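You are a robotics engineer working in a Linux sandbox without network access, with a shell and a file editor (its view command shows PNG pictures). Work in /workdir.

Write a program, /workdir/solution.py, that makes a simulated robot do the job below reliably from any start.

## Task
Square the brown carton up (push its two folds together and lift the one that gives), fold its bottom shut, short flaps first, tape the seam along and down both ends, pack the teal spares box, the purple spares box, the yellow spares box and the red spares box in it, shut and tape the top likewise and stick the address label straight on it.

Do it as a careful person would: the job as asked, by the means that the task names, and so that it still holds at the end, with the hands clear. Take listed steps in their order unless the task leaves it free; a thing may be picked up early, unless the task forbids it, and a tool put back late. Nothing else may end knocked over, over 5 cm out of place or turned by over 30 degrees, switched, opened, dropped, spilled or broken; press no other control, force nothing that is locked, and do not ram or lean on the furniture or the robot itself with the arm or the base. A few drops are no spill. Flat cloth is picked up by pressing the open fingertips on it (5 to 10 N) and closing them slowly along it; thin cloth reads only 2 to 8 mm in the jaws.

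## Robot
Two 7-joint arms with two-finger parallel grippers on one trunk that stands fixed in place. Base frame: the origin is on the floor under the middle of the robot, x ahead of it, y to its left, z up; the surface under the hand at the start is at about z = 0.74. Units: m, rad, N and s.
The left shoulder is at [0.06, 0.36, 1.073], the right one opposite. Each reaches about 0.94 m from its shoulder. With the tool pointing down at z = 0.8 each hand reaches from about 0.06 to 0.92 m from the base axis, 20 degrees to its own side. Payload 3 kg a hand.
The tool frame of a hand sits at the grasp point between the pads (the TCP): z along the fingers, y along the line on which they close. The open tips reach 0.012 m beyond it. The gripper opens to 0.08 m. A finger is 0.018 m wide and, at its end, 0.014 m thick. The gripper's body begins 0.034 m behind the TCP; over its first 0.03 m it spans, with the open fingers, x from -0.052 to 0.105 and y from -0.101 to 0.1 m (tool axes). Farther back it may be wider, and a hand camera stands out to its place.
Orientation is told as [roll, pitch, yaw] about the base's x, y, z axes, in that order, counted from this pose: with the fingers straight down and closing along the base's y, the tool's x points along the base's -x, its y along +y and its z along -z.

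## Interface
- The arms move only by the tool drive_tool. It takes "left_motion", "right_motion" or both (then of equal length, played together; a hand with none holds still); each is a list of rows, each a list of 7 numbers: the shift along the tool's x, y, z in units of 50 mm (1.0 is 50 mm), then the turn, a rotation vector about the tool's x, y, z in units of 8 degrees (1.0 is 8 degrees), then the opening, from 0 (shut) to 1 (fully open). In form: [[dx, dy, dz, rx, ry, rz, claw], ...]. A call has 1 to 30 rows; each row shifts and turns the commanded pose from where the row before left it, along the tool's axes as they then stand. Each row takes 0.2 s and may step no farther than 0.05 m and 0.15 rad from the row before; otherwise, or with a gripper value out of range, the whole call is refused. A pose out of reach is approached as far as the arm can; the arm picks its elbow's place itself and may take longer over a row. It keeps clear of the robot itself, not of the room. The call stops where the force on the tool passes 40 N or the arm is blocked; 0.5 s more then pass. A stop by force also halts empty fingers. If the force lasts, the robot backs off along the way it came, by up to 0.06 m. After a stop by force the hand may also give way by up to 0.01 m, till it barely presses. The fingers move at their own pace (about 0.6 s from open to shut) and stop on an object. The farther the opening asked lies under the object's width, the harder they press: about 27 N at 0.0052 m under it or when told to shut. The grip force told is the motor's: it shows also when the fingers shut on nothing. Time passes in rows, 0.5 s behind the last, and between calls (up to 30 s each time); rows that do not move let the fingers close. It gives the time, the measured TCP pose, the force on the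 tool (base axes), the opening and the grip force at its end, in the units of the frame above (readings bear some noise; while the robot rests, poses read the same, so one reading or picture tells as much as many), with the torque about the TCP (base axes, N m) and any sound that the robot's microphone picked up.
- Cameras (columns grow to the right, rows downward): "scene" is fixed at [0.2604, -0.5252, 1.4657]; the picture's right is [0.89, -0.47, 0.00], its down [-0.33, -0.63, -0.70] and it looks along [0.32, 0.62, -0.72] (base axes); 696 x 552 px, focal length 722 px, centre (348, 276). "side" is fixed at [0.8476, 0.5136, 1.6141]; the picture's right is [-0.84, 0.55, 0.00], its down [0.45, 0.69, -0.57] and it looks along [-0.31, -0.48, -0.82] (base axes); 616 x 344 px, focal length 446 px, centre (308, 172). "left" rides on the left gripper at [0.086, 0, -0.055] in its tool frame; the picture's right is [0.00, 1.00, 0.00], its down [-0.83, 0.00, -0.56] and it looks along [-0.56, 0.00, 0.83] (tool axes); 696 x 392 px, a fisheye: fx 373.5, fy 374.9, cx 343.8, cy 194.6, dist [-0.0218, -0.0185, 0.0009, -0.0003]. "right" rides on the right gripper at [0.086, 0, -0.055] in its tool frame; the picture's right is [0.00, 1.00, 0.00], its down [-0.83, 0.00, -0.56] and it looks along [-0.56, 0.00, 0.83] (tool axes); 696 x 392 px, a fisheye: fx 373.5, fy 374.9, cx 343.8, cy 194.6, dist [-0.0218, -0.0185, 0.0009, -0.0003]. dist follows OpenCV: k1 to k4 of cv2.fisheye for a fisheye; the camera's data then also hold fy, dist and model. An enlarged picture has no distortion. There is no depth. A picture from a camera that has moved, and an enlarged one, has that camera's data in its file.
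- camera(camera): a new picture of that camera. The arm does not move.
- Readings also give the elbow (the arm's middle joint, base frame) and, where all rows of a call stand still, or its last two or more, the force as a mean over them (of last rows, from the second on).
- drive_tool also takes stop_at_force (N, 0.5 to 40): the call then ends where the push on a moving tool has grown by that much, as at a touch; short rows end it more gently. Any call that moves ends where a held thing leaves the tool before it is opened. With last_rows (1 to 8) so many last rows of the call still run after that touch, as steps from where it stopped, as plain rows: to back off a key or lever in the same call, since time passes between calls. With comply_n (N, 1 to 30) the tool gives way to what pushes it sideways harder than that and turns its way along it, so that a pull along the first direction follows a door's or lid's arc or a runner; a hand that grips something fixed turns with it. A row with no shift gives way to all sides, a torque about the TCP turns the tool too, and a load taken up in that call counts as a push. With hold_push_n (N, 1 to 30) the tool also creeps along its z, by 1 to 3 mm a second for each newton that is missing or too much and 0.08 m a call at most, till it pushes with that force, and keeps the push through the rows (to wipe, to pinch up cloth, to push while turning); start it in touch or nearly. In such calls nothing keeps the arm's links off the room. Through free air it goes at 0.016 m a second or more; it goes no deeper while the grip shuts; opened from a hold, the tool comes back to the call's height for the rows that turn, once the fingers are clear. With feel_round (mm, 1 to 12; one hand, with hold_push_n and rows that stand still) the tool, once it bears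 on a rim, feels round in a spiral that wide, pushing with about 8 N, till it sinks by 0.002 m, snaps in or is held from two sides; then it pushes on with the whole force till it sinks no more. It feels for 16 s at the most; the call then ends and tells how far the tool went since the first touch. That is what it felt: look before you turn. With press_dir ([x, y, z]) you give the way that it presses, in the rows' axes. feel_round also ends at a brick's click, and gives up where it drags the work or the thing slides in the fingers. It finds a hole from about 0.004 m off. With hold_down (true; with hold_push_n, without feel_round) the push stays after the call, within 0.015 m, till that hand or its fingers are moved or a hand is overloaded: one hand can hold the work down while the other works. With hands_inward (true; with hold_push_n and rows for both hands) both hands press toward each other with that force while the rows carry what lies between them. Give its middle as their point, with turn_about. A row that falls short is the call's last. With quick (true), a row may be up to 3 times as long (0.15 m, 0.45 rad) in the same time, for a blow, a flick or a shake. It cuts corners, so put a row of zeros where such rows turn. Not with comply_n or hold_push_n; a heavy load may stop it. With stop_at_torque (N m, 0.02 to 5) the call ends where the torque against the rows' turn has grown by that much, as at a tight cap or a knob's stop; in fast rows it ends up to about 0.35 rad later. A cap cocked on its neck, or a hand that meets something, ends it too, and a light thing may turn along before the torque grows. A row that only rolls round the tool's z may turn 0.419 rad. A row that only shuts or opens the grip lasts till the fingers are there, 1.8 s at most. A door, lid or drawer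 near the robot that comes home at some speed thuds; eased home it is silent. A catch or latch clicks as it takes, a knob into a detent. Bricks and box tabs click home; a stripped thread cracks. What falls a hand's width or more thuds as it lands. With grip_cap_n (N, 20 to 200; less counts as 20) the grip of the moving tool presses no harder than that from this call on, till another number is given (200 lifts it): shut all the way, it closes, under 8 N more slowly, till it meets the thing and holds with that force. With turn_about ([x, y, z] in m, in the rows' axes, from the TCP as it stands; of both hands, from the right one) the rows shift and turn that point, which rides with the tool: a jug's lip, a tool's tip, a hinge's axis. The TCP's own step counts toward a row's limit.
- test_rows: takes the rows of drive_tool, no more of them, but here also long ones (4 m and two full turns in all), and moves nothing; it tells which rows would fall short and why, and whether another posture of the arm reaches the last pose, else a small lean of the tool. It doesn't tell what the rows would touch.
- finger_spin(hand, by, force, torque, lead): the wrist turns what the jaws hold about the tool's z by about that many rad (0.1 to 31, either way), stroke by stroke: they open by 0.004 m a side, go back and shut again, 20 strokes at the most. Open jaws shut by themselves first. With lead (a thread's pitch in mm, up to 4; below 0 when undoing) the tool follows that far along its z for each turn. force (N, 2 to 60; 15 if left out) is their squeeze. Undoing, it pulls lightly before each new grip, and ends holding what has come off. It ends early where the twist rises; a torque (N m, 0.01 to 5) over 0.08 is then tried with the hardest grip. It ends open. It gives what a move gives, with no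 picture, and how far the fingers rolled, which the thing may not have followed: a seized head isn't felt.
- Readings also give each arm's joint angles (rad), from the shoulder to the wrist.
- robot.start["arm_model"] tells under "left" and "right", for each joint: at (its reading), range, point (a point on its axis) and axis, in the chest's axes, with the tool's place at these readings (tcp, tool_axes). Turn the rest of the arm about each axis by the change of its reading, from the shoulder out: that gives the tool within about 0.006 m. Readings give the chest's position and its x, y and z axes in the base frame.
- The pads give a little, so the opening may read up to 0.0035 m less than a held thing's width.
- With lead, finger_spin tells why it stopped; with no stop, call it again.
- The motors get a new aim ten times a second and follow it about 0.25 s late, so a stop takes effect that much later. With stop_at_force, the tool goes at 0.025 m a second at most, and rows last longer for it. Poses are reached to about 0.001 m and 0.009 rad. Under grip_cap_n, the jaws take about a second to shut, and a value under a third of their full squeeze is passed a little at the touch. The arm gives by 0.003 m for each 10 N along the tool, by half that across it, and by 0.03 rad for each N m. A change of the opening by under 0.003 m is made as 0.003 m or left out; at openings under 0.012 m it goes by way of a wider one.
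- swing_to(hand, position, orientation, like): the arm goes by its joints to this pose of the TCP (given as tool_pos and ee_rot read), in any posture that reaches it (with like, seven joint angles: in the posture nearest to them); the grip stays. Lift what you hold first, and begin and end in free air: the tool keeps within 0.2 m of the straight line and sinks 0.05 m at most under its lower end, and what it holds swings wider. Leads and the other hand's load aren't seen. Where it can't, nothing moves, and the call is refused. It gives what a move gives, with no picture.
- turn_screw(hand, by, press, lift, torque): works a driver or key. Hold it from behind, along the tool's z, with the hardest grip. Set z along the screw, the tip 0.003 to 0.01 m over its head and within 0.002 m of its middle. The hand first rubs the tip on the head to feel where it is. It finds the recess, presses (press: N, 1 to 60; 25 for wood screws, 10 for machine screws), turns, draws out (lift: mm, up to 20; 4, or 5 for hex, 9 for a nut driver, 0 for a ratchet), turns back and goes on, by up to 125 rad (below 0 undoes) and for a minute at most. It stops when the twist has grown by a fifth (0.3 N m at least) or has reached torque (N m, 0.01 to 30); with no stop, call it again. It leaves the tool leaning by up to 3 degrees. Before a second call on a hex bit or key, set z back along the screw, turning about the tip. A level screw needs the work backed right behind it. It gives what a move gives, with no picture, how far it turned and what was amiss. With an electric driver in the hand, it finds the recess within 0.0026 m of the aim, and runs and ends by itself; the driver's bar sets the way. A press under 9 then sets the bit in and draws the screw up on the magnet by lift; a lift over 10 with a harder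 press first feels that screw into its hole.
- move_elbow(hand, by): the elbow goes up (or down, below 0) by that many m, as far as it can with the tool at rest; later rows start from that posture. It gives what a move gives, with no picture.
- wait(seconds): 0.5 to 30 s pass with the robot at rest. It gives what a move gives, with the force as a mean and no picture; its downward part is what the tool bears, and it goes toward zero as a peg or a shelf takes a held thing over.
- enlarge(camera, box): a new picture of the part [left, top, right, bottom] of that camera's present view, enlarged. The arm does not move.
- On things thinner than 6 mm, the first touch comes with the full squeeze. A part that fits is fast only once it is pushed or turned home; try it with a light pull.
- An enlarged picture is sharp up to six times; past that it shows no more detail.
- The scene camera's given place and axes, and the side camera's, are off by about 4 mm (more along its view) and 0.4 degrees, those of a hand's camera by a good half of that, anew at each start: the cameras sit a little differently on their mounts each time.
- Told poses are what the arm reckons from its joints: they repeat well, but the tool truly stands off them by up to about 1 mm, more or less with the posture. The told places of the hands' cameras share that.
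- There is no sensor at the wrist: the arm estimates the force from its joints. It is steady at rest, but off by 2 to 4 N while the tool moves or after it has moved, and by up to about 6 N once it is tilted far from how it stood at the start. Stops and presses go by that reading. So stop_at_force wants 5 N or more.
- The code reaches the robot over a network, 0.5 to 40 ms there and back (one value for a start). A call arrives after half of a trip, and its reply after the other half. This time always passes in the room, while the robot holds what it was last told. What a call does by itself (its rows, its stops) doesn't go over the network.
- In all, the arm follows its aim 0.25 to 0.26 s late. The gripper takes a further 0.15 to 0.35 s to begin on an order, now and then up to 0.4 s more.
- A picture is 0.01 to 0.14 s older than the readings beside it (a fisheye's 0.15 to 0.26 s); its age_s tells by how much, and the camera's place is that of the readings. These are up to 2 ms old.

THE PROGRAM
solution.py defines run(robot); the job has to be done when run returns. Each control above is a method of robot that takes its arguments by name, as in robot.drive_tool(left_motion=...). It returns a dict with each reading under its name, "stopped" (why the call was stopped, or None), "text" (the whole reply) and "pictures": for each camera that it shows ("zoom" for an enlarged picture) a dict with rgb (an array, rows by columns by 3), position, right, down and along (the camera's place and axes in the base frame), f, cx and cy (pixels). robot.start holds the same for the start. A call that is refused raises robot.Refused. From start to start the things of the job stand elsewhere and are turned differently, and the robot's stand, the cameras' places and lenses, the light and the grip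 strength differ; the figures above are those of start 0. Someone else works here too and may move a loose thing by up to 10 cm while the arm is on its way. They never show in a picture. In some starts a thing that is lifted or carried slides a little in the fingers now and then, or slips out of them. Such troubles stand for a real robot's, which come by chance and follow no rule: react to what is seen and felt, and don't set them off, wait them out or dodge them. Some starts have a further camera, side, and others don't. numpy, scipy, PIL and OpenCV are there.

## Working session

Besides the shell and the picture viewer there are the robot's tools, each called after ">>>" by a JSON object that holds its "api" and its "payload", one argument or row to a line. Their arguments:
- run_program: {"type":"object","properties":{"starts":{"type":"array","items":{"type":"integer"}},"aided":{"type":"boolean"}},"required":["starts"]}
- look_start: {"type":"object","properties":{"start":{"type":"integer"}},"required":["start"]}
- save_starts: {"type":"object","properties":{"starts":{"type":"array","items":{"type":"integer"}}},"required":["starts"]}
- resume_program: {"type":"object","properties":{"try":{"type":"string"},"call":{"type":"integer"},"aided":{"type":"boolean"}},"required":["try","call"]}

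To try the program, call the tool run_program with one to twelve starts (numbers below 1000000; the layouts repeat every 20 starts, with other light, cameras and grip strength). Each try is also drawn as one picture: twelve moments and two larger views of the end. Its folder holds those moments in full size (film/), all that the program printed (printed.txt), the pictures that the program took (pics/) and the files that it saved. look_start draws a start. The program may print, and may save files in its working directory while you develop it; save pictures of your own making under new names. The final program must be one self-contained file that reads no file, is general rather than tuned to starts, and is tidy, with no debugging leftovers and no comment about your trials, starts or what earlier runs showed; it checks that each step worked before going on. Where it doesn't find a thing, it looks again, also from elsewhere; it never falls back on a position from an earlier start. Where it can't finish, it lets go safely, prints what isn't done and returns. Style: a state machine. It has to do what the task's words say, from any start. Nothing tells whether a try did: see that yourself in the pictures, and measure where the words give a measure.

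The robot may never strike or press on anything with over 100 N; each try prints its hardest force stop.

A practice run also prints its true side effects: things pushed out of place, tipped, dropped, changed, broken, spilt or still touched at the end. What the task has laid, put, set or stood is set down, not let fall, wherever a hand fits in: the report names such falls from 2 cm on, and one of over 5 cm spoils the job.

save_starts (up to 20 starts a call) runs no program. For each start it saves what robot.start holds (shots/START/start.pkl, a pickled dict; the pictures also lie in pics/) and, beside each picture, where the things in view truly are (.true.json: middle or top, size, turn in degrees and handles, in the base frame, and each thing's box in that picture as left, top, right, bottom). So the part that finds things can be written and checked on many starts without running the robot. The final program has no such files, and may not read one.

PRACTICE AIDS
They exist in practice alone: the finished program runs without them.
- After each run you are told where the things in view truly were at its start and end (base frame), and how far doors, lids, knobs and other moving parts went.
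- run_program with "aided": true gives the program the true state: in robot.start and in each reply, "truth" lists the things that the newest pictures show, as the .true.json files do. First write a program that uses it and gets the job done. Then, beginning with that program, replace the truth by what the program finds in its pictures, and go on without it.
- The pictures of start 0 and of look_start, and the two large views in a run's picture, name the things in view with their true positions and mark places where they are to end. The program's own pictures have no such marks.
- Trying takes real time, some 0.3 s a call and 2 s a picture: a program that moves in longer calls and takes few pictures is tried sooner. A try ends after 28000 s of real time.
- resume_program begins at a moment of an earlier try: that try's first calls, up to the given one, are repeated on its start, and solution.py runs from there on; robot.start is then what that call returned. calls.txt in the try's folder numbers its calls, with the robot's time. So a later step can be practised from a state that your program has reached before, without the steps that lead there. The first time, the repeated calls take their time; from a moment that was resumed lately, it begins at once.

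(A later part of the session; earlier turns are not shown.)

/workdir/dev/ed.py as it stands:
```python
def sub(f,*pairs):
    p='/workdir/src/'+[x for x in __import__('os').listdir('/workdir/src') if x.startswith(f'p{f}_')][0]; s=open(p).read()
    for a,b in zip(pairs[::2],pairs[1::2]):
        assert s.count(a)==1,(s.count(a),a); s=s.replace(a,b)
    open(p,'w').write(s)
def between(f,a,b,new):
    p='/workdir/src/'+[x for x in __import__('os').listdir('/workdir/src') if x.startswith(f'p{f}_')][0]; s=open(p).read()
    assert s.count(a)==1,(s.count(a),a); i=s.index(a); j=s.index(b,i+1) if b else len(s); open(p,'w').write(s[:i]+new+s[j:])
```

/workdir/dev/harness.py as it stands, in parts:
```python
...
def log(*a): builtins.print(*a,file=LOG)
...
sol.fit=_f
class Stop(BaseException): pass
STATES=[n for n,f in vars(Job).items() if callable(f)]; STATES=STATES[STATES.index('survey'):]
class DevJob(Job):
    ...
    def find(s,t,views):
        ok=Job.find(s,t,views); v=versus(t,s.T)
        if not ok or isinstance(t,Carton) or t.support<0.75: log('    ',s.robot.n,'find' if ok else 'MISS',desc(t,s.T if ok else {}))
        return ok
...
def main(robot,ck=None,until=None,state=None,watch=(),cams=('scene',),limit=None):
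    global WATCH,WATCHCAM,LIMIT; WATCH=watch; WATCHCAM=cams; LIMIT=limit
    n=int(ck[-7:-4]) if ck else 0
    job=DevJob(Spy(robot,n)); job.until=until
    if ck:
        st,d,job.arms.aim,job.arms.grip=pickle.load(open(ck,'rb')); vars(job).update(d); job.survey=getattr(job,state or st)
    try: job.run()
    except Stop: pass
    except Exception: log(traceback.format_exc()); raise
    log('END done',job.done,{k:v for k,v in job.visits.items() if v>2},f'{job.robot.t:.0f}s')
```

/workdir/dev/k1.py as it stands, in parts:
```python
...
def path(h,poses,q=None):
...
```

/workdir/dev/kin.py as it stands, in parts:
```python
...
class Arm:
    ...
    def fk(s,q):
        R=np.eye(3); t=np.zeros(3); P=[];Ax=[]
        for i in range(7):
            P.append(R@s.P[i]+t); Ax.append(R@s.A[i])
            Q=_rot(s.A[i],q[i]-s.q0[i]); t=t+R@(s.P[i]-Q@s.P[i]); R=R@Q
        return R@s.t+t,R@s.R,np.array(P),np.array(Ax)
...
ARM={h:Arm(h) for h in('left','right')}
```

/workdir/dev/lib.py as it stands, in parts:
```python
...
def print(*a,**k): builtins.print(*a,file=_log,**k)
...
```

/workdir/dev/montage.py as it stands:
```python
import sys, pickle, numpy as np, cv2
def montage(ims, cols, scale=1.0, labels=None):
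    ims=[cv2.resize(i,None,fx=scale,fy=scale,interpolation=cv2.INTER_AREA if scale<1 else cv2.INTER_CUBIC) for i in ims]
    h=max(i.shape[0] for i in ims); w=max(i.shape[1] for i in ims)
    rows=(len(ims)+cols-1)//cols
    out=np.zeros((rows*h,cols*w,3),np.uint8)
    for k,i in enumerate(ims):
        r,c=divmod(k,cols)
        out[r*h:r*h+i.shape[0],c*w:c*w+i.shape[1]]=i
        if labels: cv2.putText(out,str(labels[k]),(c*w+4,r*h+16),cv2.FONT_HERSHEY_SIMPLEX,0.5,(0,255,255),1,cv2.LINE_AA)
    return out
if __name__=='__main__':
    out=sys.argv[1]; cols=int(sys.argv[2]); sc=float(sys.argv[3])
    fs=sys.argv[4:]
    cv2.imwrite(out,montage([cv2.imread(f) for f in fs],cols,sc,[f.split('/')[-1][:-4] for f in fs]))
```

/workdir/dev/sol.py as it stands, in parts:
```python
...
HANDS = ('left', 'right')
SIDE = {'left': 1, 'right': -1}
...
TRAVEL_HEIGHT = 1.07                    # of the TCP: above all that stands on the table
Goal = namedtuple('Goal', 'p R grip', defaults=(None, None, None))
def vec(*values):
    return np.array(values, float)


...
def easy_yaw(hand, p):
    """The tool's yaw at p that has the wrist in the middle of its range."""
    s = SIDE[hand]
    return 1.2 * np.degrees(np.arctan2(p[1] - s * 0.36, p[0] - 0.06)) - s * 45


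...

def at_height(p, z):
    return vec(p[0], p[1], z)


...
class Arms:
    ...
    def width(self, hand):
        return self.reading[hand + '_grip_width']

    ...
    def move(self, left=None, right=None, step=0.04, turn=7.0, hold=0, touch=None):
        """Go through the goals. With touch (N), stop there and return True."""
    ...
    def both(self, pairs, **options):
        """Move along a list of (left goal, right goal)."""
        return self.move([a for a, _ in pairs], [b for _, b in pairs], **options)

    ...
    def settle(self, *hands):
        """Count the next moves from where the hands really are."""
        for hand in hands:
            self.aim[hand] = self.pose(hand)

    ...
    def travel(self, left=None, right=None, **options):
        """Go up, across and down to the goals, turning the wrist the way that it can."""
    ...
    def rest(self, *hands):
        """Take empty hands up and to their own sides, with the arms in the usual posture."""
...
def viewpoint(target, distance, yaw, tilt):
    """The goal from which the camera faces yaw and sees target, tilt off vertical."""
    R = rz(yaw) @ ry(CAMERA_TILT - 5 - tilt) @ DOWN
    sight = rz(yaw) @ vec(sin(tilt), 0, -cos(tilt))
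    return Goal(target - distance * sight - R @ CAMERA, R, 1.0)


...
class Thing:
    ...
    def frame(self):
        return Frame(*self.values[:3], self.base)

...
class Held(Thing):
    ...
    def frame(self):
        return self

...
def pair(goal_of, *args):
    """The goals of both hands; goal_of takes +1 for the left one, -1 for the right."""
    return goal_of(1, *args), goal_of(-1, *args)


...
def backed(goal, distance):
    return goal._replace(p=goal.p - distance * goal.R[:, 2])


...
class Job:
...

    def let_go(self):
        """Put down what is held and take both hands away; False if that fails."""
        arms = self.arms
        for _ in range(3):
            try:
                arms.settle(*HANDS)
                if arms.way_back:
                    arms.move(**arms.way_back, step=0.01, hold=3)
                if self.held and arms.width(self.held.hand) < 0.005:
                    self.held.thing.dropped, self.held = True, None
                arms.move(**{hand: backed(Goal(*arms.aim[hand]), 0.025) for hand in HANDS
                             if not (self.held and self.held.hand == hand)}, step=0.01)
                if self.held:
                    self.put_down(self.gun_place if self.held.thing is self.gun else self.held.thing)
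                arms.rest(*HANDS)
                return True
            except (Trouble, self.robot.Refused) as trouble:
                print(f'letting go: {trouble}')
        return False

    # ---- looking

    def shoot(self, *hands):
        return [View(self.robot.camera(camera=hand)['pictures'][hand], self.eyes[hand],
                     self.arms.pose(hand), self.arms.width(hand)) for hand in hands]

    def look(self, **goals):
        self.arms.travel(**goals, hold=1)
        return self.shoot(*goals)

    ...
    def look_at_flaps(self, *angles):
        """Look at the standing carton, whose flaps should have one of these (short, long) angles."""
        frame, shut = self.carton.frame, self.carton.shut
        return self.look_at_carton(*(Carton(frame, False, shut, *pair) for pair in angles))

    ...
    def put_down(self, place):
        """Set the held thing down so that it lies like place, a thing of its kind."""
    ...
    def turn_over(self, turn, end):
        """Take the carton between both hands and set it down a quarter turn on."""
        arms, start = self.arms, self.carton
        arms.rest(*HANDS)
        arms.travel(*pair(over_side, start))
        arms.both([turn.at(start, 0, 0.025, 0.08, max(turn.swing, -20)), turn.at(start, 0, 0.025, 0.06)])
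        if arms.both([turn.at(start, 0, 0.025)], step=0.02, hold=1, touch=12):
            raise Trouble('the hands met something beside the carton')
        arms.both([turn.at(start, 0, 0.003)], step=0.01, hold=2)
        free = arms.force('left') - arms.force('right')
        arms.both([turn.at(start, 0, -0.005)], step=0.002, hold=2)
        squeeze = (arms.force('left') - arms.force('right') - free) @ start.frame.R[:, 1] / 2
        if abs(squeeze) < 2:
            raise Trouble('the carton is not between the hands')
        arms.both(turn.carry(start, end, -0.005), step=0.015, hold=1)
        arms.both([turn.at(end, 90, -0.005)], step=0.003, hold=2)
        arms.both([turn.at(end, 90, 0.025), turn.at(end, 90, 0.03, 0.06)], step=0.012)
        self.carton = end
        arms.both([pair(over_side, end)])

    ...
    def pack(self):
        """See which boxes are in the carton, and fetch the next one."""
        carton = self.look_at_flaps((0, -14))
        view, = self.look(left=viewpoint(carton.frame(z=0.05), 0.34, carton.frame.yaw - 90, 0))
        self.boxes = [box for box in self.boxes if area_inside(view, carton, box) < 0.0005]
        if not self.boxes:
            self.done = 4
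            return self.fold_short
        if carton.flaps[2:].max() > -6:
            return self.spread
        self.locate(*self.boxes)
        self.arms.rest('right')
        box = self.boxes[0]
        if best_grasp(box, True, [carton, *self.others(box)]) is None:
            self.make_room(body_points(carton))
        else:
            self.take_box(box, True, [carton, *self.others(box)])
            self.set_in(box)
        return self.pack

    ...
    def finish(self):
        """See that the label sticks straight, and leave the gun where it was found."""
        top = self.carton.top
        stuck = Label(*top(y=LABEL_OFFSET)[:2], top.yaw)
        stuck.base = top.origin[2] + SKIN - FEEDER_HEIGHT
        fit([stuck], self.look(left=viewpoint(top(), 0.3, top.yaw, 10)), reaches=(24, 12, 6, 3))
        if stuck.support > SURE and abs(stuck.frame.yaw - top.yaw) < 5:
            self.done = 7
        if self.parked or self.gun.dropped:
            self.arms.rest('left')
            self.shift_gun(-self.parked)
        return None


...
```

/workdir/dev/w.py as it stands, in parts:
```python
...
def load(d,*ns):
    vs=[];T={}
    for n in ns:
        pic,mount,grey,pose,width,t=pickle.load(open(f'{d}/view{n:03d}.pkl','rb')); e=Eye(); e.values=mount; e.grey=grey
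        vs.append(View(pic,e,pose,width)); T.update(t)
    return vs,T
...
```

```bash
cd /workdir; for s in 1 2 3 13 17; do echo S$s; grep -E "turn_over" runs/088_start$s/trace.txt | sed -E 's/F\[[^]]*\] T\[[^]]*\] //g; s/ R\[.*//; s/w0[^ ]* g[^ ]* //; s/0\././g' | awk '{print}' | awk 'NR%8==1||NR%8==2||NR%8==6' | cut -c1-130; done; cd dev; python3 -c "
from kin import *
print(ARM['left'].lim.T)"; cat w.py; cat m.py
```

```text
S1
93 208s turn_over:1571>rest:241 L[.54 .3 1.09] q[.2 -.2 -.1 2.3 -.0 1.1 .1] el[.08 .36 1.4]  
94 210s turn_over:1571>rest:241
98 221s stand_up:1599>turn_over:1576 L[.574 .02 .873] q[.2 .5 .2 2.2 2.1 1.1 -.6] el[.28 .3 1.3]
101 229s stand_up:1599>turn_over:1583 L[.51 .006 .872] q[.2 .4 .3 2.4 2.3 1.1 .9] el[.26 .3 1.32]
102 231s stand_up:1599>turn_over:1584 L[.494 .033 .93] q[.1 .2 .3 2.5 2.2 1.1 1.0] el[.2 .32 1.36]
226 500s lay_down:1740>turn_over:1572 L[.458 .057 1.071] q[.4 -.3 .3 2.6 .6 .5 1.7] el[.03 .35 1.4]
229 507s lay_down:1740>turn_over:1576 L[.455 -.025 .866] q[.5 .4 .2 2.5 2.9 1.1 -.6] el[.22 .25 1.34]
230 509s lay_down:1740>turn_over:1578 L[.457 -.029 .866] q[.5 .4 .2 2.5 2.9 1.1 -.6] el[.22 .26 1.34]
234 520s lay_down:1740>turn_over:1586 L[.512 .079 1.054] q[.2 -.1 .2 2.4 .7 .7 1.2] el[.09 .33 1.4]
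249 549s set_upright:1748>turn_over:1572 L[.51 .082 1.055] q[.3 -.1 .2 2.4 .7 .7 1.2] el[.09 .34 1.4]
250 553s set_upright:1748>turn_over:1573 L[.489 .032 .958] q[.4 .2 .0 2.6 2.4 1.3 -1.3] el[.19 .31 1.37]
254 564s set_upright:1748>turn_over:1582 L[.529 .016 .832] q[.3 .5 .2 2.3 2.4 1.0 .2] el[.27 .28 1.31]
257 571s set_upright:1748>turn_over:1586 L[.457 .062 .992] q[.4 -.2 .3 2.6 .9 .3 1.4] el[.08 .33 1.4]
S2
112 240s turn_over:1571>rest:241 L[.54 .3 1.09] q[.2 -.2 -.1 2.3 -.0 1.1 .1] el[.08 .37 1.4]  
113 242s turn_over:1571>rest:241
117 254s stand_up:1599>turn_over:1576 L[.597 -.029 .875] q[.3 .6 .2 2.1 2.3 1.0 -.6] el[.29 .28 1.29]
120 262s stand_up:1599>turn_over:1583 L[.51 .006 .872] q[.1 .5 .4 2.4 2.2 1.1 .9] el[.27 .32 1.32]
121 264s stand_up:1599>turn_over:1584 L[.495 .033 .932] q[.0 .2 .4 2.5 2.2 1.1 1.0] el[.21 .33 1.36]
245 536s lay_down:1740>turn_over:1572 L[.456 .061 1.072] q[.4 -.3 .2 2.6 .6 .5 1.7] el[.03 .35 1.4]
248 544s lay_down:1740>turn_over:1576 L[.451 -.02 .866] q[.7 .4 .0 2.5 2.8 1.2 -.6] el[.21 .24 1.34]
249 545s lay_down:1740>turn_over:1578 L[.453 -.022 .866] q[.7 .4 .0 2.5 2.8 1.1 -.6] el[.21 .24 1.34]
253 557s lay_down:1740>turn_over:1586 L[.511 .077 1.053] q[.5 -.1 .0 2.4 .7 .7 1.2] el[.1 .34 1.4]
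268 586s set_upright:1748>turn_over:1572 L[.515 .082 1.054] q[.3 -.1 .1 2.4 .7 .7 1.2] el[.09 .34 1.4]
269 590s set_upright:1748>turn_over:1573 L[.491 .032 .959] q[.4 .2 .0 2.6 2.3 1.3 -1.3] el[.19 .31 1.37]
273 601s set_upright:1748>turn_over:1582 L[.529 .016 .832] q[.3 .5 .2 2.3 2.4 1.0 .2] el[.27 .28 1.31]
276 607s set_upright:1748>turn_over:1586 L[.458 .061 .992] q[.4 -.2 .3 2.6 .9 .3 1.4] el[.08 .33 1.4]
S3
69 167s turn_over:1571>rest:241 L[.54 .3 1.09] q[.2 -.2 -.1 2.3 -.0 1.1 .1] el[.08 .36 1.4]  
70 168s turn_over:1571>rest:241
74 180s stand_up:1599>turn_over:1576 L[.573 -.004 .876] q[.2 .6 .2 2.1 2.0 1.1 -.5] el[.29 .3 1.29]
77 188s stand_up:1599>turn_over:1583 L[.51 .005 .874] q[.1 .5 .4 2.4 2.2 1.1 .9] el[.27 .31 1.32]
78 190s stand_up:1599>turn_over:1584 L[.495 .032 .932] q[.0 .2 .4 2.5 2.2 1.1 1.0] el[.21 .32 1.36]
201 466s lay_down:1740>turn_over:1572 L[.473 .12 1.076] q[.7 -.3 -.2 2.5 -.2 .7 -2.7] el[.05 .39 1.4]
S13
82 186s turn_over:1571>rest:241 L[.54 .3 1.09] q[.2 -.2 -.1 2.2 -.0 1.1 .1] el[.08 .36 1.4]  
83 188s turn_over:1571>rest:241
87 199s stand_up:1599>turn_over:1576 L[.567 .022 .874] q[.2 .6 .2 2.1 1.8 1.2 -.5] el[.3 .31 1.29]
90 207s stand_up:1599>turn_over:1583 L[.511 .005 .871] q[.1 .5 .3 2.4 2.2 1.1 .9] el[.27 .31 1.32]
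91 209s stand_up:1599>turn_over:1584 L[.496 .033 .93] q[.1 .2 .4 2.5 2.2 1.1 1.0] el[.21 .32 1.36]
214 481s lay_down:1740>turn_over:1572 L[.456 .059 1.071] q[.4 -.3 .3 2.6 .6 .5 1.7] el[.03 .35 1.4]
217 488s lay_down:1740>turn_over:1576 L[.454 -.022 .866] q[.5 .4 .2 2.5 2.9 1.1 -.6] el[.22 .26 1.34]
218 490s lay_down:1740>turn_over:1578 L[.456 -.025 .866] q[.4 .4 .2 2.5 2.9 1.1 -.6] el[.22 .26 1.34]
222 502s lay_down:1740>turn_over:1586 L[.511 .078 1.054] q[.2 -.1 .3 2.4 .7 .7 1.1] el[.09 .33 1.4]
237 531s set_upright:1748>turn_over:1572 L[.514 .082 1.053] q[.3 -.1 .2 2.4 .7 .7 1.2] el[.09 .34 1.4]
238 535s set_upright:1748>turn_over:1573 L[.491 .032 .959] q[.4 .2 .1 2.6 2.3 1.3 -1.3] el[.19 .31 1.37]
242 546s set_upright:1748>turn_over:1582 L[.53 .017 .832] q[.3 .5 .2 2.3 2.4 1.0 .2] el[.27 .28 1.31]
245 552s set_upright:1748>turn_over:1586 L[.458 .062 .992] q[.4 -.2 .3 2.6 .9 .3 1.4] el[.08 .33 1.4]
S17
69 165s turn_over:1571>rest:241 L[.54 .3 1.09] q[.2 -.2 -.1 2.2 -.0 1.1 .1] el[.08 .36 1.4]  
70 167s turn_over:1571>rest:241
74 178s stand_up:1599>turn_over:1576 L[.499 .028 .875] q[.5 .4 -.0 2.5 2.4 1.2 -.7] el[.23 .27 1.34]
77 186s stand_up:1599>turn_over:1583 L[.51 .005 .874] q[.4 .4 .1 2.4 2.3 1.2 .9] el[.25 .28 1.33]
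78 188s stand_up:1599>turn_over:1584 L[.494 .032 .931] q[.3 .2 .1 2.5 2.2 1.1 1.0] el[.2 .3 1.36]
201 455s lay_down:1740>turn_over:1572 L[.455 .06 1.071] q[.4 -.3 .3 2.6 .6 .5 1.7] el[.03 .35 1.4]
204 463s lay_down:1740>turn_over:1576 L[.452 -.021 .866] q[.4 .4 .3 2.5 2.9 1.1 -.6] el[.23 .27 1.34]
205 464s lay_down:1740>turn_over:1578 L[.454 -.025 .866] q[.3 .4 .3 2.5 2.9 1.1 -.7] el[.23 .27 1.34]
209 476s lay_down:1740>turn_over:1586 L[.512 .078 1.054] q[.1 -.1 .4 2.4 .7 .7 1.1] el[.09 .33 1.4]
224 505s set_upright:1748>turn_over:1572 L[.511 .081 1.055] q[.3 -.1 .1 2.4 .7 .7 1.2] el[.09 .34 1.4]
225 509s set_upright:1748>turn_over:1573 L[.489 .031 .96] q[.4 .2 .1 2.6 2.3 1.3 -1.3] el[.19 .31 1.37]
229 520s set_upright:1748>turn_over:1582 L[.529 .016 .833] q[.3 .5 .2 2.3 2.4 1.0 .2] el[.27 .28 1.31]
232 526s set_upright:1748>turn_over:1586 L[.457 .061 .994] q[.4 -.2 .3 2.6 .9 .3 1.4] el[.08 .33 1.4]
[[-2.86234 -1.72788 -2.86234  0.10472 -2.86234 -0.57596 -3.64774]
 [ 2.86234  1.72788  2.86234  3.03687  2.86234  3.12414  2.07694]]
"""offline helpers: load saved views of a run"""
import sys,pickle,glob,time; sys.path.insert(0,'/workdir/dev')
from sol import *
np.set_printoptions(precision=4,suppress=True,linewidth=200)
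def rundir(run,start=None): return sorted(glob.glob(f'/workdir/runs/{int(run):03d}_start{start if start is not None else "*"}'))[0]
def load(d,*ns):
    vs=[];T={}
    for n in ns:
        pic,mount,grey,pose,width,t=pickle.load(open(f'{d}/view{n:03d}.pkl','rb')); e=Eye(); e.values=mount; e.grey=grey
        vs.append(View(pic,e,pose,width)); T.update(t)
    return vs,T
def draw(v,things,k=1.5,flip=True):
    im=cv2.resize(v.picture['rgb'][...,::-1],None,fx=k,fy=k,interpolation=cv2.INTER_CUBIC); im[cv2.resize(v.open,im.shape[1::-1])<.5]//=2
    for t in things:
        for j in range(len(t.parts())):
            o=Outline(t,j,v,3)
            for a in getattr(o,'missing',[]): cv2.circle(im,tuple(np.round((a+.5)*k-.5).astype(int)),1,(255,0,255),-1)
            if len(o.edge):
                for a,e in zip(o.pixels(),o.errors()): cv2.circle(im,tuple(np.round((a+.5)*k-.5).astype(int)),1,(0,255,0) if abs(e)<1 else (0,0,255) if e>0 else (255,0,0),-1)
    return im[::-1,::-1].copy() if flip and v.picture['down'][2]>0 else im
def save(ims,cols=2,name='m'):
    while len(ims)%cols: ims.append(ims[0]*0)
    cv2.imwrite(f'/workdir/v/{name}.png',np.vstack([np.hstack(ims[i:i+cols]) for i in range(0,len(ims),cols)]))
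def ck(d,n): return pickle.load(open(f'{d}/ck{n:03d}.pkl','rb'))[1]
_oi=Outline.__init__
def draw2(v,things,k=2,box=None):
    im=cv2.resize(v.picture['rgb'][...,::-1],None,fx=k,fy=k,interpolation=cv2.INTER_CUBIC); im[cv2.resize(v.open,im.shape[1::-1])<.5]//=2
    for t in things:
        for c,f in t.parts():
            m=cv2.resize(v.cover(t.frame.to_base(f)),im.shape[1::-1],interpolation=cv2.INTER_LINEAR)>.5
            cs,_=cv2.findContours(m.astype(np.uint8),cv2.RETR_LIST,cv2.CHAIN_APPROX_NONE)
            for q in cs:
                for p in q[::4,0]: im[p[1],p[0]]=(0,255,0)
    if box is not None:
        c=(v.project(box[0])*k).astype(int); h=box[1]; im=cv2.copyMakeBorder(im,h,h,h,h,0)[c[1]:c[1]+2*h,c[0]:c[0]+2*h]
    return im[::-1,::-1].copy() if v.picture['down'][2]>0 else im
import sys,glob,cv2,argparse,json
sys.path.insert(0,'/workdir/dev')
from montage import montage
ap=argparse.ArgumentParser(); ap.add_argument('run'); ap.add_argument('pat',nargs='*',default=['*']); ap.add_argument('-c',type=int,default=3); ap.add_argument('-s',type=float,default=0.7); ap.add_argument('-a',type=int,default=0); ap.add_argument('-b',type=int,default=None); ap.add_argument('-d',default='pics'); ap.add_argument('-o',default='m')
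a=ap.parse_args()
d=sorted(glob.glob('/workdir/runs/*'))[-1] if a.run=='L' else glob.glob(f'/workdir/runs/{int(a.run):03d}_*')[0]
fs=sorted(set(f for p in a.pat for f in glob.glob(f'{d}/{a.d}/*{p}*') if f.endswith(('.png','.jpg')) and not f.split('/')[-1].startswith('000_')))[a.a:a.b]
def rd(f):
    i=cv2.imread(f)
    try:
        if json.load(open(f[:-4]+'.json'))['down'][2]>0: i=i[::-1,::-1].copy()
    except Exception: pass
    return i
cv2.imwrite(f'/workdir/v/{a.o}.png',montage([rd(f) for f in fs],min(a.c,len(fs)),a.s,[f.split('/')[-1][:-4] for f in fs])); print(d,len(fs))
```

```bash
cd /workdir; ls runs/088_start3 runs/088_start3/film; ls runs/088_start3/pics | tail -5
```

```text
runs/088_start3:
calls.txt
ck000.pkl
ck016.pkl
ck038.pkl
ck046.pkl
ck065.pkl
ck081.pkl
ck086.pkl
ck098.pkl
ck113.pkl
ck126.pkl
ck185.pkl
ck195.pkl
film
film.png
log.txt
pics
printed.txt
solution.py
trace.txt
view002.pkl
view003.pkl
view005.pkl
view006.pkl
view008.pkl
view009.pkl
view011.pkl
view012.pkl
view018.pkl
view019.pkl
view021.pkl
view022.pkl
view024.pkl
view028.pkl
view031.pkl
view040.pkl
view041.pkl
view043.pkl
view044.pkl
view048.pkl
view049.pkl
view051.pkl
view052.pkl
view067.pkl
view068.pkl
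view083.pkl
view084.pkl
view088.pkl
view089.pkl
view091.pkl
view092.pkl
view100.pkl
view101.pkl
view103.pkl
view104.pkl
view115.pkl
view116.pkl
view118.pkl
view119.pkl
view128.pkl
view129.pkl
view133.pkl
view135.pkl
view141.pkl
view144.pkl
view145.pkl
view147.pkl
view151.pkl
view161.pkl
view165.pkl
view177.pkl
view187.pkl
view188.pkl
view189.pkl
view190.pkl
view192.pkl
view193.pkl
view197.pkl
view198.pkl

runs/088_start3/film:
00_0s.png
01_22s.png
02_49s.png
03_66s.png
04_89s.png
05_150s.png
06_187s.png
07_225s.png
08_278s.png
09_342s.png
10_426s.png
11_475s.png
226_right.png
231_left.json
231_left.png
232_right.json
232_right.png
```

```bash
cd /workdir/dev; python3 -c "
from kin import *
np.set_printoptions(precision=3,suppress=True)
A=ARM['left']; t,R,P,Ax=A.fk(np.zeros(7)); print(t,R); print(P); print(Ax)
t,R,P,Ax=A.fk(np.array([0,0,0,.105,0,0,0]));print(P[5]-P[1],np.linalg.norm(P[5]-P[1]),(P[5]-t)@R)
for q4 in (.1,.3,.5,.7): 
  t,R,P,Ax=A.fk(np.array([0,0,0,q4,0,0,0]));print(q4,np.linalg.norm(P[5]-P[1]))
"; tail -8 ../runs/088_start18/log.txt | cut -c1-260; ./T 88 18 112 122 q
```

```text
[-0.028  0.36   1.98 ] [[ 1.  0. -0.]
 [-0.  1.  0.]
 [ 0. -0.  1.]]
[[ 0.06   0.36   1.073]
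 [ 0.06   0.36   1.073]
 [ 0.06   0.36   1.389]
 [ 0.143  0.36   1.389]
 [ 0.06   0.36   1.773]
 [ 0.06   0.36   1.773]
 [-0.028  0.36   1.88 ]]
[[ 0.  0. -1.]
 [-0.  1.  0.]
 [-0. -0. -1.]
 [-0.  1. -0.]
 [ 0. -0. -1.]
 [ 0.  1. -0.]
 [ 0. -0. -1.]]
[ 0.041 -0.     0.706] 0.707660568981134 [ 0.088 -0.    -0.207]
0.1 0.7073373630519384
0.3 0.7168292635726173
0.5 0.7192204065830248
0.7 0.7144862845346885
[129|280s] stand_up
    130 look:1227 drive_tool   ['left hand out of reach, approached as far as the arm can: row 21 (row 21: the arm is stretched; short by 0.008 m and 0.0 rad)']
!! stand_up: a pose was out of reach
[134|293s] stand_up
    135 look:1227 drive_tool   ['left hand out of reach, approached as far as the arm can: row 21 (row 21: the arm is stretched; short by 0.006 m and 0.0 rad)']
!! stand_up: a pose was out of reach
!! Not done: square the carton up, fold its bottom shut, tape its bottom, pack the boxes, fold its top shut, tape its top, stick the label on
END done 0 {('clear', 0, 4): 4, ('stand_up', 0, 4): 6} 307s
112 rest:241 L[.54 .3 1.09] w.0475 g.1 q[.1 -.2 -.0 2.2 -.0 1.1 .1] el[.08 .36 1.4]  
113 rest:239 R[.641 -.283 1.069] w.0479 g.1 q[-.9 .3 .8 2.0 .8 1.2 1.1] el[.2 -.43 1.36]  
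114 rest:241 R[.54 -.3 1.091] w.0479 g.2 q[-.1 -.2 .2 2.3 .0 1.1 .1] el[.07 -.34 1.4]  
115 look:1227 L[.684 -.024 1.184] w.0796 g.0 q[.5 .9 .1 .5 -.1 1.8 -1.6] el[.31 .21 1.22] R[.556 -.295 1.184] w.0798 g.1 q[.0 -.2 .1 2.0 .1 1.3 -.9] el[.07 -.35 1.4]  
116 let_go:1207 L[.632 .011 1.184] w.0796 g.0 q[.4 .4 .2 1.3 -.0 1.5 -1.6] el[.23 .27 1.33] R[.553 -.294 1.169] w.0798 g.0 q[-.0 -.2 .1 2.1 .1 1.3 -.7] el[.07 -.35 1.4]  
117 let_go:1210 L[.633 .012 1.209] w.0796 g.0 q[.4 .4 .2 1.2 -.0 1.6 -1.6] el[.24 .27 1.33] R[.553 -.294 1.193] w.0798 g.0 q[-.0 -.2 .1 2.0 .1 1.3 -.7] el[.07 -.35 1.4]  
118 rest:241 L[.54 .301 1.09] w.0796 g.0 q[.2 -.2 -.1 2.2 -.0 1.1 .1] el[.08 .36 1.4]  
119 rest:241 R[.54 -.3 1.09] w.0798 g.1 q[-.1 -.2 .2 2.2 .0 1.1 .1] el[.08 -.35 1.4]  
120 look:1227 L[.685 -.023 1.183] w.0796 g.1 q[.5 .8 .1 .6 -.1 1.8 -1.6] el[.31 .22 1.23] R[.555 -.294 1.184] w.0798 g.0 q[.0 -.2 .1 2.0 .1 1.3 -.9] el[.07 -.35 1.4]  
121 let_go:1207 L[.631 .01 1.184] w.0796 g.1 q[.4 .4 .2 1.3 -.0 1.5 -1.6] el[.23 .27 1.34] R[.552 -.295 1.169] w.0798 g.2 q[.0 -.2 .1 2.1 .1 1.3 -.7] el[.07 -.35 1.4]  
122 let_go:1210 L[.632 .011 1.209] w.0796 g.0 q[.4 .4 .2 1.2 -.0 1.6 -1.6] el[.24 .27 1.33] R[.552 -.296 1.193] w.0798 g.1 q[.0 -.2 .1 2.0 .0 1.3 -.7] el[.07 -.35 1.4]  
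```

```bash
cd /workdir/dev; python3 - <<'E'
from ed import *
sub(1,'''def at_height(p, z):''','''def unstretched(hand, goal):
    """The goal, drawn towards the shoulder if the arm would be stretched there."""
    outward = goal.p - 0.207 * goal.R[:, 2] - vec(0.06, SIDE[hand] * 0.36, TRAVEL_HEIGHT)
    x, y, z = outward @ goal.R
    excess = max(np.hypot(np.hypot(x, y) - 0.088, z) - 0.67, 0)
    return goal._replace(p=goal.p - excess * outward / np.linalg.norm(outward))


def at_height(p, z):''')
sub(5,'''        self.arms.travel(**goals, hold=1)
        return''','''        self.arms.travel(**{hand: unstretched(hand, goal) for hand, goal in goals.items()}, hold=1)
        return''',
'''        arms.travel(*pair(over_side, start))
''','''        arms.both([pair(over_side, start)])
''',
'''        carton = self.look_at_flaps((0, -14))
        view,''','''        carton = self.look_at_flaps((0, -14))
        self.arms.rest('right')
        view,''')
between(5,'    def let_go(self):','    # ---- looking','''    def let_go(self):
        """Put down what is held and take both hands away; False if that fails."""
        arms = self.arms
        for attempt in range(4):
            try:
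                arms.settle(*HANDS)
                if self.held and arms.width(self.held.hand) < 0.005:
                    self.held.thing.dropped, self.held = True, None
                if attempt % 2 == 0:
                    if arms.way_back:
                        arms.move(**arms.way_back, step=0.01, hold=3)
                    arms.move(**{hand: backed(Goal(*arms.aim[hand]), 0.025) for hand in HANDS
                                 if not (self.held and self.held.hand == hand)}, step=0.01)
                if self.held:
                    self.put_down(self.gun_place if self.held.thing is self.gun else self.held.thing)
                arms.rest(*HANDS)
                return True
            except (Trouble, self.robot.Refused) as trouble:
                print(f'letting go: {trouble}')
        return False

''')
s=open('harness.py').read()
s=s.replace("class Stop(BaseException)","""_tw=sol.twist
def _twist(h,g):
    t=_tw(h,g)
    if sys._getframe(1).f_code.co_name=='travel' and abs(t-easy_yaw(h,g[0]))>150: log('      TWIST',h,round(t),round(t-easy_yaw(h,g[0])),[f'{x.name}:{x.lineno}' for x in traceback.extract_stack()[-5:-2]])
    return t
sol.twist=_twist
class Stop(BaseException)""")
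s=s.replace("if not ok or isinstance(t,Carton) or t.support<0.75: log(","if (not ok and sys._getframe(1).f_code.co_name!='<listcomp>' or not ok and not isinstance(t,(Carton,FlatCarton))) or ok and (isinstance(t,Carton) or t.support<0.75): log(")
open('harness.py','w').write(s)
s=open('B').read().replace('SLID/','SLID|TWIST|LABEL/'); open('B','w').write(s)
E
python3 --version; cd ..; ls runs/088_start1/ck* runs/088_start13/ck* | tr '\n' ' '; dev/S "ck='/workdir/runs/088_start1/ck278.pkl'"
```

```text
Python 3.13.15
runs/088_start1/ck000.pkl runs/088_start1/ck016.pkl runs/088_start1/ck038.pkl runs/088_start1/ck062.pkl runs/088_start1/ck070.pkl runs/088_start1/ck089.pkl runs/088_start1/ck105.pkl runs/088_start1/ck110.pkl runs/088_start1/ck122.pkl runs/088_start1/ck137.pkl runs/088_start1/ck150.pkl runs/088_start1/ck210.pkl runs/088_start1/ck220.pkl runs/088_start1/ck238.pkl runs/088_start1/ck243.pkl runs/088_start1/ck261.pkl runs/088_start1/ck266.pkl runs/088_start1/ck278.pkl runs/088_start1/ck286.pkl runs/088_start1/ck294.pkl runs/088_start1/ck302.pkl runs/088_start1/ck310.pkl runs/088_start1/ck318.pkl runs/088_start1/ck326.pkl runs/088_start13/ck000.pkl runs/088_start13/ck016.pkl runs/088_start13/ck038.pkl runs/088_start13/ck051.pkl runs/088_start13/ck059.pkl runs/088_start13/ck078.pkl runs/088_start13/ck094.pkl runs/088_start13/ck099.pkl runs/088_start13/ck111.pkl runs/088_start13/ck126.pkl runs/088_start13/ck139.pkl runs/088_start13/ck198.pkl runs/088_start13/ck208.pkl runs/088_start13/ck226.pkl runs/088_start13/ck231.pkl runs/088_start13/ck249.pkl runs/088_start13/ck254.pkl runs/088_start13/ck266.pkl runs/088_start13/ck274.pkl runs/088_start13/ck282.pkl runs/088_start13/ck290.pkl runs/088_start13/ck298.pkl runs/088_start13/ck306.pkl runs/088_start13/ck314.pkl 
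```

```bash
cd /workdir/dev; python3 - <<'E'
s=open('harness.py').read()
s=s.replace("if (not ok and sys._getframe(1).f_code.co_name!='<listcomp>' or not ok and not isinstance(t,(Carton,FlatCarton))) or","if not ok and sys._getframe(1).f_code.co_name!='look_at_carton' or")
s=s.replace("    n=int(ck[-7:-4]) if ck else 0\n","""    if isinstance(ck,(int,tuple)):
        import glob,re
        c=[]
        for run in (ck if isinstance(ck,tuple) else (ck,)):
          for f in glob.glob(f'/workdir/runs/{run:03d}_*/log.txt'):
            for m in re.finditer(r'^\\[(\\d+)\\|(\\d+)s\\]',open(f).read(),re.M):
                if abs(int(m[2])-robot.start['time'])<40:
                    p=f'{os.path.dirname(f)}/ck{int(m[1]):03d}.pkl'; a=pickle.load(open(p,'rb'))[2]
                    c.append((abs(int(m[2])-robot.start['time'])*.001+sum(np.linalg.norm(a[h][0]-robot.start[h+'_tool_pos']) for h in HANDS),p))
        ck=min(c)[1]; log('from',ck,sorted(c)[:2])
    n=int(ck[-7:-4]) if ck else 0
""")
open('harness.py','w').write(s)
E
cd ..; dev/S "ck='/workdir/runs/088_start1/ck278.pkl'"
```

```text
(no output)
```

>>> {"api": "resume_program", "payload": {
  "try": "088_start1",
  "call": 278,
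  "aided": true
}}

```text
start 1: the program ran to its end; ended at 701 s after 54 calls; force stops 0; side effects: none; picture: runs/089_start1/film.png
truly, at the start (base frame, m): brown carton middle [0.577, -0.007, 0.742], turned -83.0 degrees; teal spares box middle [0.458, 0.153, 0.76], turned -83.0 degrees; brown carton inside top [0.533, -0.012, 0.823], turned -83.0 degrees; purple spares box middle [0.585, 0.186, 0.761], turned 115.0 degrees; yellow spares box middle [0.684, 0.206, 0.756], turned 177.0 degrees; red spares box middle [0.471, 0.288, 0.752], turned -43.0 degrees; address label middle [0.766, 0.226, 0.815], turned -88.0 degrees; brown carton front bottom flap middle [0.487, -0.017, 0.742], turned to 0.0 degrees (shut 90.0, open 0.0); brown carton left bottom flap middle [0.487, 0.013, 0.748], turned to 0.0 degrees (shut 90.0, open 0.0); brown carton back bottom flap middle [0.505, -0.176, 0.751], turned to 0.0 degrees (shut 90.0, open 0.0); brown carton left wall middle [0.574, 0.023, 0.748], turned to 2.0 degrees (shut 90.0, open 0.0); brown carton right bottom flap middle [0.513, -0.206, 0.745], turned to -0.0 degrees (shut 90.0, open 0.0); brown carton back wall middle [0.596, -0.165, 0.751], turned to 178.0 degrees (shut 90.0, open 0.0); brown carton right wall middle [0.599, -0.196, 0.745], turned to 2.0 degrees (shut 90.0, open 0.0); brown carton left top flap middle [0.661, 0.033, 0.748], turned to 0.0 degrees (shut 90.0, open 0.0); brown carton front top flap middle [0.668, 0.004, 0.742], turned to 0.0 degrees (shut 90.0, open 0.0)
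truly, at the end (base frame, m): brown carton middle [0.492, -0.021, 0.792], turned 27.0 degrees; teal spares box middle [0.458, 0.153, 0.76], turned -83.0 degrees; brown carton inside top [0.529, -0.094, 0.748], turned 27.0 degrees; purple spares box middle [0.569, 0.201, 0.761], turned -180.0 degrees; yellow spares box middle [0.599, 0.289, 0.756], turned 0.0 degrees; red spares box middle [0.471, 0.288, 0.752], turned -43.0 degrees; address label middle [0.766, 0.226, 0.815], turned -88.0 degrees; brown carton back top flap middle [0.576, -0.174, 0.882], turned to -15.6 degrees (shut 90.0, open 0.0); brown carton left top flap middle [0.432, -0.144, 0.88], turned to 0.0 degrees (shut 90.0, open 0.0); brown carton back wall middle [0.572, -0.164, 0.792], turned to 92.3 degrees (shut 90.0, open 0.0); brown carton right top flap middle [0.631, -0.042, 0.88], turned to 0.1 degrees (shut 90.0, open 0.0); brown carton left wall middle [0.432, -0.144, 0.792], turned to 87.7 degrees (shut 90.0, open 0.0); red tape gun middle [0.616, -0.421, 0.769], turned 14.0 degrees; brown carton front top flap middle [0.487, -0.012, 0.882], turned to -15.0 degrees (shut 90.0, open 0.0); brown carton back bottom flap middle [0.553, -0.128, 0.742], turned to 90.0 degrees (shut 90.0, open 0.0); brown carton left bottom flap middle [0.467, -0.124, 0.749], turned to 94.4 degrees (shut 90.0, open 0.0)
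truly, parts that move: brown carton front bottom flap turns from 90 (shut) to 0 (open) degrees: 0 at the start, -27.6 to 90.4 on the way, 90.3 at the end; brown carton left bottom flap turns from 90 (shut) to 0 (open) degrees: 0 at the start, 0 to 160.9 on the way, 94.4 at the end; brown carton back bottom flap turns from 90 (shut) to 0 (open) degrees: 0 at the start, -28.5 to 90.3 on the way, 90 at the end; brown carton left wall turns from 90 (shut) to 0 (open) degrees: 2 at the start, 2 to 135 on the way, 87.7 at the end; brown carton right bottom flap turns from 90 (shut) to 0 (open) degrees: -0 at the start, -0 to 146.9 on the way, 90 at the end; brown carton back wall turns from 90 (shut) to 0 (open) degrees: 178 at the start, 45 to 178 on the way, 92.3 at the end; brown carton right wall turns from 90 (shut) to 0 (open) degrees: 2 at the start, 2 to 135 on the way, 87.7 at the end; brown carton left top flap turns from 90 (shut) to 0 (open) degrees: 0 at the start, 0 to 0.1 on the way, 0 at the end
pack: a pose was out of reach
pack: a pose was out of reach
pack: a pose was out of reach
pack: a pose was out of reach
pack: a pose was out of reach
pack: a pose was out of reach
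Not done: pack the boxes, fold its top shut, tape its top, stick the label on
```

```bash
cd /workdir; head -14 runs/089_start1/log.txt | cut -c1-250; dev/T 89 1 278 288 q
```

```text
[278|606s] pack
     281 find Carton/Ss[0.532 -0.094] [28.0 -2.0 0.0 0.0 -14.0 -15.0] s0.97 err[0.1 -1.1] z0.792 yaw 27.0 bt=-16 ft=-15 bw=92 lw=88 rw=88 lb=94 rb=90
    283 look:1236 drive_tool   ['left hand out of reach, approached as far as the arm can: row 9 (row 9: the arm would meet the other arm; short by 0.008 m and 0.052 rad)']
!! pack: a pose was out of reach
[287|624s] pack
     290 find Carton/Ss[0.532 -0.093] [27.0 -2.0 0.0 -0.0 -14.0 -15.0] s0.98 err[0.3 -0.9] z0.792 yaw 27.0 ft=-15 bt=-16 bw=92 rw=88 lw=88 lb=94 rb=90
    292 look:1236 drive_tool   ['left hand out of reach, approached as far as the arm can: row 8 (row 8: the arm would meet the other arm; short by 0.007 m and 0.052 rad)']
!! pack: a pose was out of reach
[296|639s] pack
     299 find Carton/Ss[0.532 -0.093] [28.0 -2.0 0.0 0.0 -14.0 -15.0] s0.97 err[0.1 -0.8] z0.792 yaw 27.0 ft=-15 bt=-16 bw=92 rw=88 lw=88 lb=94 rb=90
    301 look:1236 drive_tool   ['left hand out of reach, approached as far as the arm can: row 8 (row 8: the arm would meet the other arm; short by 0.007 m and 0.052 rad)']
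!! pack: a pose was out of reach
[305|653s] pack
     308 find Carton/Ss[0.532 -0.094] [28.0 -2.0 0.0 -0.0 -14.0 -15.0] s0.98 err[0.2 -1.2] z0.792 yaw 27.0 ft=-15 bt=-16 bw=92 rw=88 lw=88 lb=94 rb=90
279 look:1236 L[.555 .056 1.124] w.0795 g.1 q[.4 .1 .1 1.9 .0 1.2 -1.2] el[.15 .31 1.38] R[.513 -.24 1.123] w.08 g.0 q[.1 -.3 .1 2.2 .1 1.2 -1.2] el[.05 -.35 1.4]  
282 rest:249 R[.54 -.3 1.09] w.08 g.0 q[-.1 -.2 .2 2.3 .0 1.1 .1] el[.07 -.35 1.4]  
283 look:1236 L[.505 -.075 1.072] w.0795 g.2 q[.2 .8 1.1 1.2 -.7 2.0 .0] el[.3 .24 1.26]  
284 let_go:1218 L[.514 -.055 1.081] w.0795 g.1 q[-.1 .7 1.2 1.4 -.7 1.7 -.1] el[.3 .3 1.29]  
285 let_go:1219 L[.517 -.062 1.105] w.0795 g.0 q[.0 .7 1.2 1.3 -.7 1.8 -.1] el[.29 .28 1.29] R[.54 -.3 1.115] w.08 g.1 q[-.1 -.2 .2 2.2 .0 1.2 .1] el[.07 -.35 1.4]  
286 rest:249 L[.54 .3 1.09] w.0795 g.1 q[.2 -.2 -.1 2.2 -.0 1.1 .1] el[.08 .36 1.4]  
287 rest:249 R[.54 -.3 1.09] w.08 g.0 q[-.1 -.2 .2 2.3 .0 1.1 .1] el[.07 -.35 1.4]  
288 look:1236 L[.551 .055 1.123] w.0795 g.0 q[.4 .0 .1 1.9 .0 1.2 -1.2] el[.14 .31 1.38] R[.512 -.243 1.124] w.08 g.0 q[.1 -.3 .1 2.3 .1 1.2 -1.2] el[.05 -.36 1.4]  
```

```bash
cd /workdir/dev; python3 - <<'E'
from ed import *
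sub(5,'''        self.arms.rest('right')
        view, = self.look(left=viewpoint(carton.frame(z=0.05), 0.34, carton.frame.yaw - 90, 0))''','''        self.arms.rest('left')
        view, = self.look(right=viewpoint(carton.frame(z=0.05), 0.36, carton.frame.yaw + 90, 3))''')
E
cd ..; dev/S "ck='/workdir/runs/088_start1/ck278.pkl'"
```

```text
(no output)
```

>>> {"api": "resume_program", "payload": {
  "try": "088_start1",
  "call": 278,
  "aided": true
}}

```text
start 1: the program ran to its end; ended at 1139 s after 259 calls; force stops 0; side effects: none; picture: runs/090_start1/film.png
truly, at the start (base frame, m): brown carton middle [0.577, -0.007, 0.742], turned -83.0 degrees; teal spares box middle [0.458, 0.153, 0.76], turned -83.0 degrees; brown carton inside top [0.533, -0.012, 0.823], turned -83.0 degrees; purple spares box middle [0.585, 0.186, 0.761], turned 115.0 degrees; yellow spares box middle [0.684, 0.206, 0.756], turned 177.0 degrees; red spares box middle [0.471, 0.288, 0.752], turned -43.0 degrees; address label middle [0.766, 0.226, 0.815], turned -88.0 degrees; brown carton front bottom flap middle [0.487, -0.017, 0.742], turned to 0.0 degrees (shut 90.0, open 0.0); brown carton left bottom flap middle [0.487, 0.013, 0.748], turned to 0.0 degrees (shut 90.0, open 0.0); brown carton back bottom flap middle [0.505, -0.176, 0.751], turned to 0.0 degrees (shut 90.0, open 0.0); brown carton left wall middle [0.574, 0.023, 0.748], turned to 2.0 degrees (shut 90.0, open 0.0); brown carton right bottom flap middle [0.513, -0.206, 0.745], turned to -0.0 degrees (shut 90.0, open 0.0); brown carton back wall middle [0.596, -0.165, 0.751], turned to 178.0 degrees (shut 90.0, open 0.0); brown carton right wall middle [0.599, -0.196, 0.745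], turned to 2.0 degrees (shut 90.0, open 0.0); brown carton left top flap middle [0.661, 0.033, 0.748], turned to 0.0 degrees (shut 90.0, open 0.0); brown carton front top flap middle [0.668, 0.004, 0.742], turned to 0.0 degrees (shut 90.0, open 0.0)
truly, at the end (base frame, m): brown carton middle [0.485, -0.025, 0.792], turned 29.0 degrees; teal spares box middle [0.545, -0.128, 0.763], turned -151.0 degrees; purple spares box middle [0.508, -0.061, 0.764], turned 29.0 degrees; yellow spares box middle [0.547, -0.126, 0.799], turned 29.0 degrees; red spares box middle [0.508, -0.06, 0.798], turned -151.0 degrees; address label middle [0.515, -0.06, 0.845], turned -60.0 degrees; brown carton back top flap middle [0.551, -0.13, 0.843], turned to 90.2 degrees (shut 90.0, open 0.0); brown carton left top flap middle [0.465, -0.128, 0.839], turned to 90.2 degrees (shut 90.0, open 0.0); brown carton back wall middle [0.57, -0.165, 0.792], turned to 92.4 degrees (shut 90.0, open 0.0); brown carton front top flap middle [0.505, -0.061, 0.843], turned to 90.3 degrees (shut 90.0, open 0.0); brown carton left wall middle [0.43, -0.15, 0.792], turned to 87.6 degrees (shut 90.0, open 0.0); brown carton right top flap middle [0.591, -0.062, 0.834], turned to 96.8 degrees (shut 90.0, open 0.0); red tape gun middle [0.617, -0.421, 0.769], turned 15.0 degrees; brown carton back bottom flap middle [0.551, -0.13, 0.742], turned to 90.0 degrees (shut 90.0, open 0.0); brown carton right wall middle [0.626, -0.041, 0.792], turned to 87.6 degrees (shut 90.0, open 0.0); label feeder middle [0.792, 0.227, 0.777], turned -88.0 degrees
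truly, parts that move: brown carton front bottom flap turns from 90 (shut) to 0 (open) degrees: 0 at the start, 0 to 90.3 on the way, 90 at the end; brown carton left bottom flap turns from 90 (shut) to 0 (open) degrees: 0 at the start, 0 to 94.4 on the way, 94.2 at the end; brown carton back bottom flap turns from 90 (shut) to 0 (open) degrees: 0 at the start, 0 to 90 on the way, 90 at the end; brown carton left wall turns from 90 (shut) to 0 (open) degrees: 2 at the start, 2 to 87.7 on the way, 87.6 at the end; brown carton right bottom flap turns from 90 (shut) to 0 (open) degrees: -0 at the start, -0 to 90 on the way, 89.7 at the end; brown carton back wall turns from 90 (shut) to 0 (open) degrees: 178 at the start, 92.3 to 178 on the way, 92.4 at the end; brown carton right wall turns from 90 (shut) to 0 (open) degrees: 2 at the start, 2 to 87.7 on the way, 87.6 at the end; brown carton left top flap turns from 90 (shut) to 0 (open) degrees: 0 at the start, 0 to 148.2 on the way, 90.2 at the end
```

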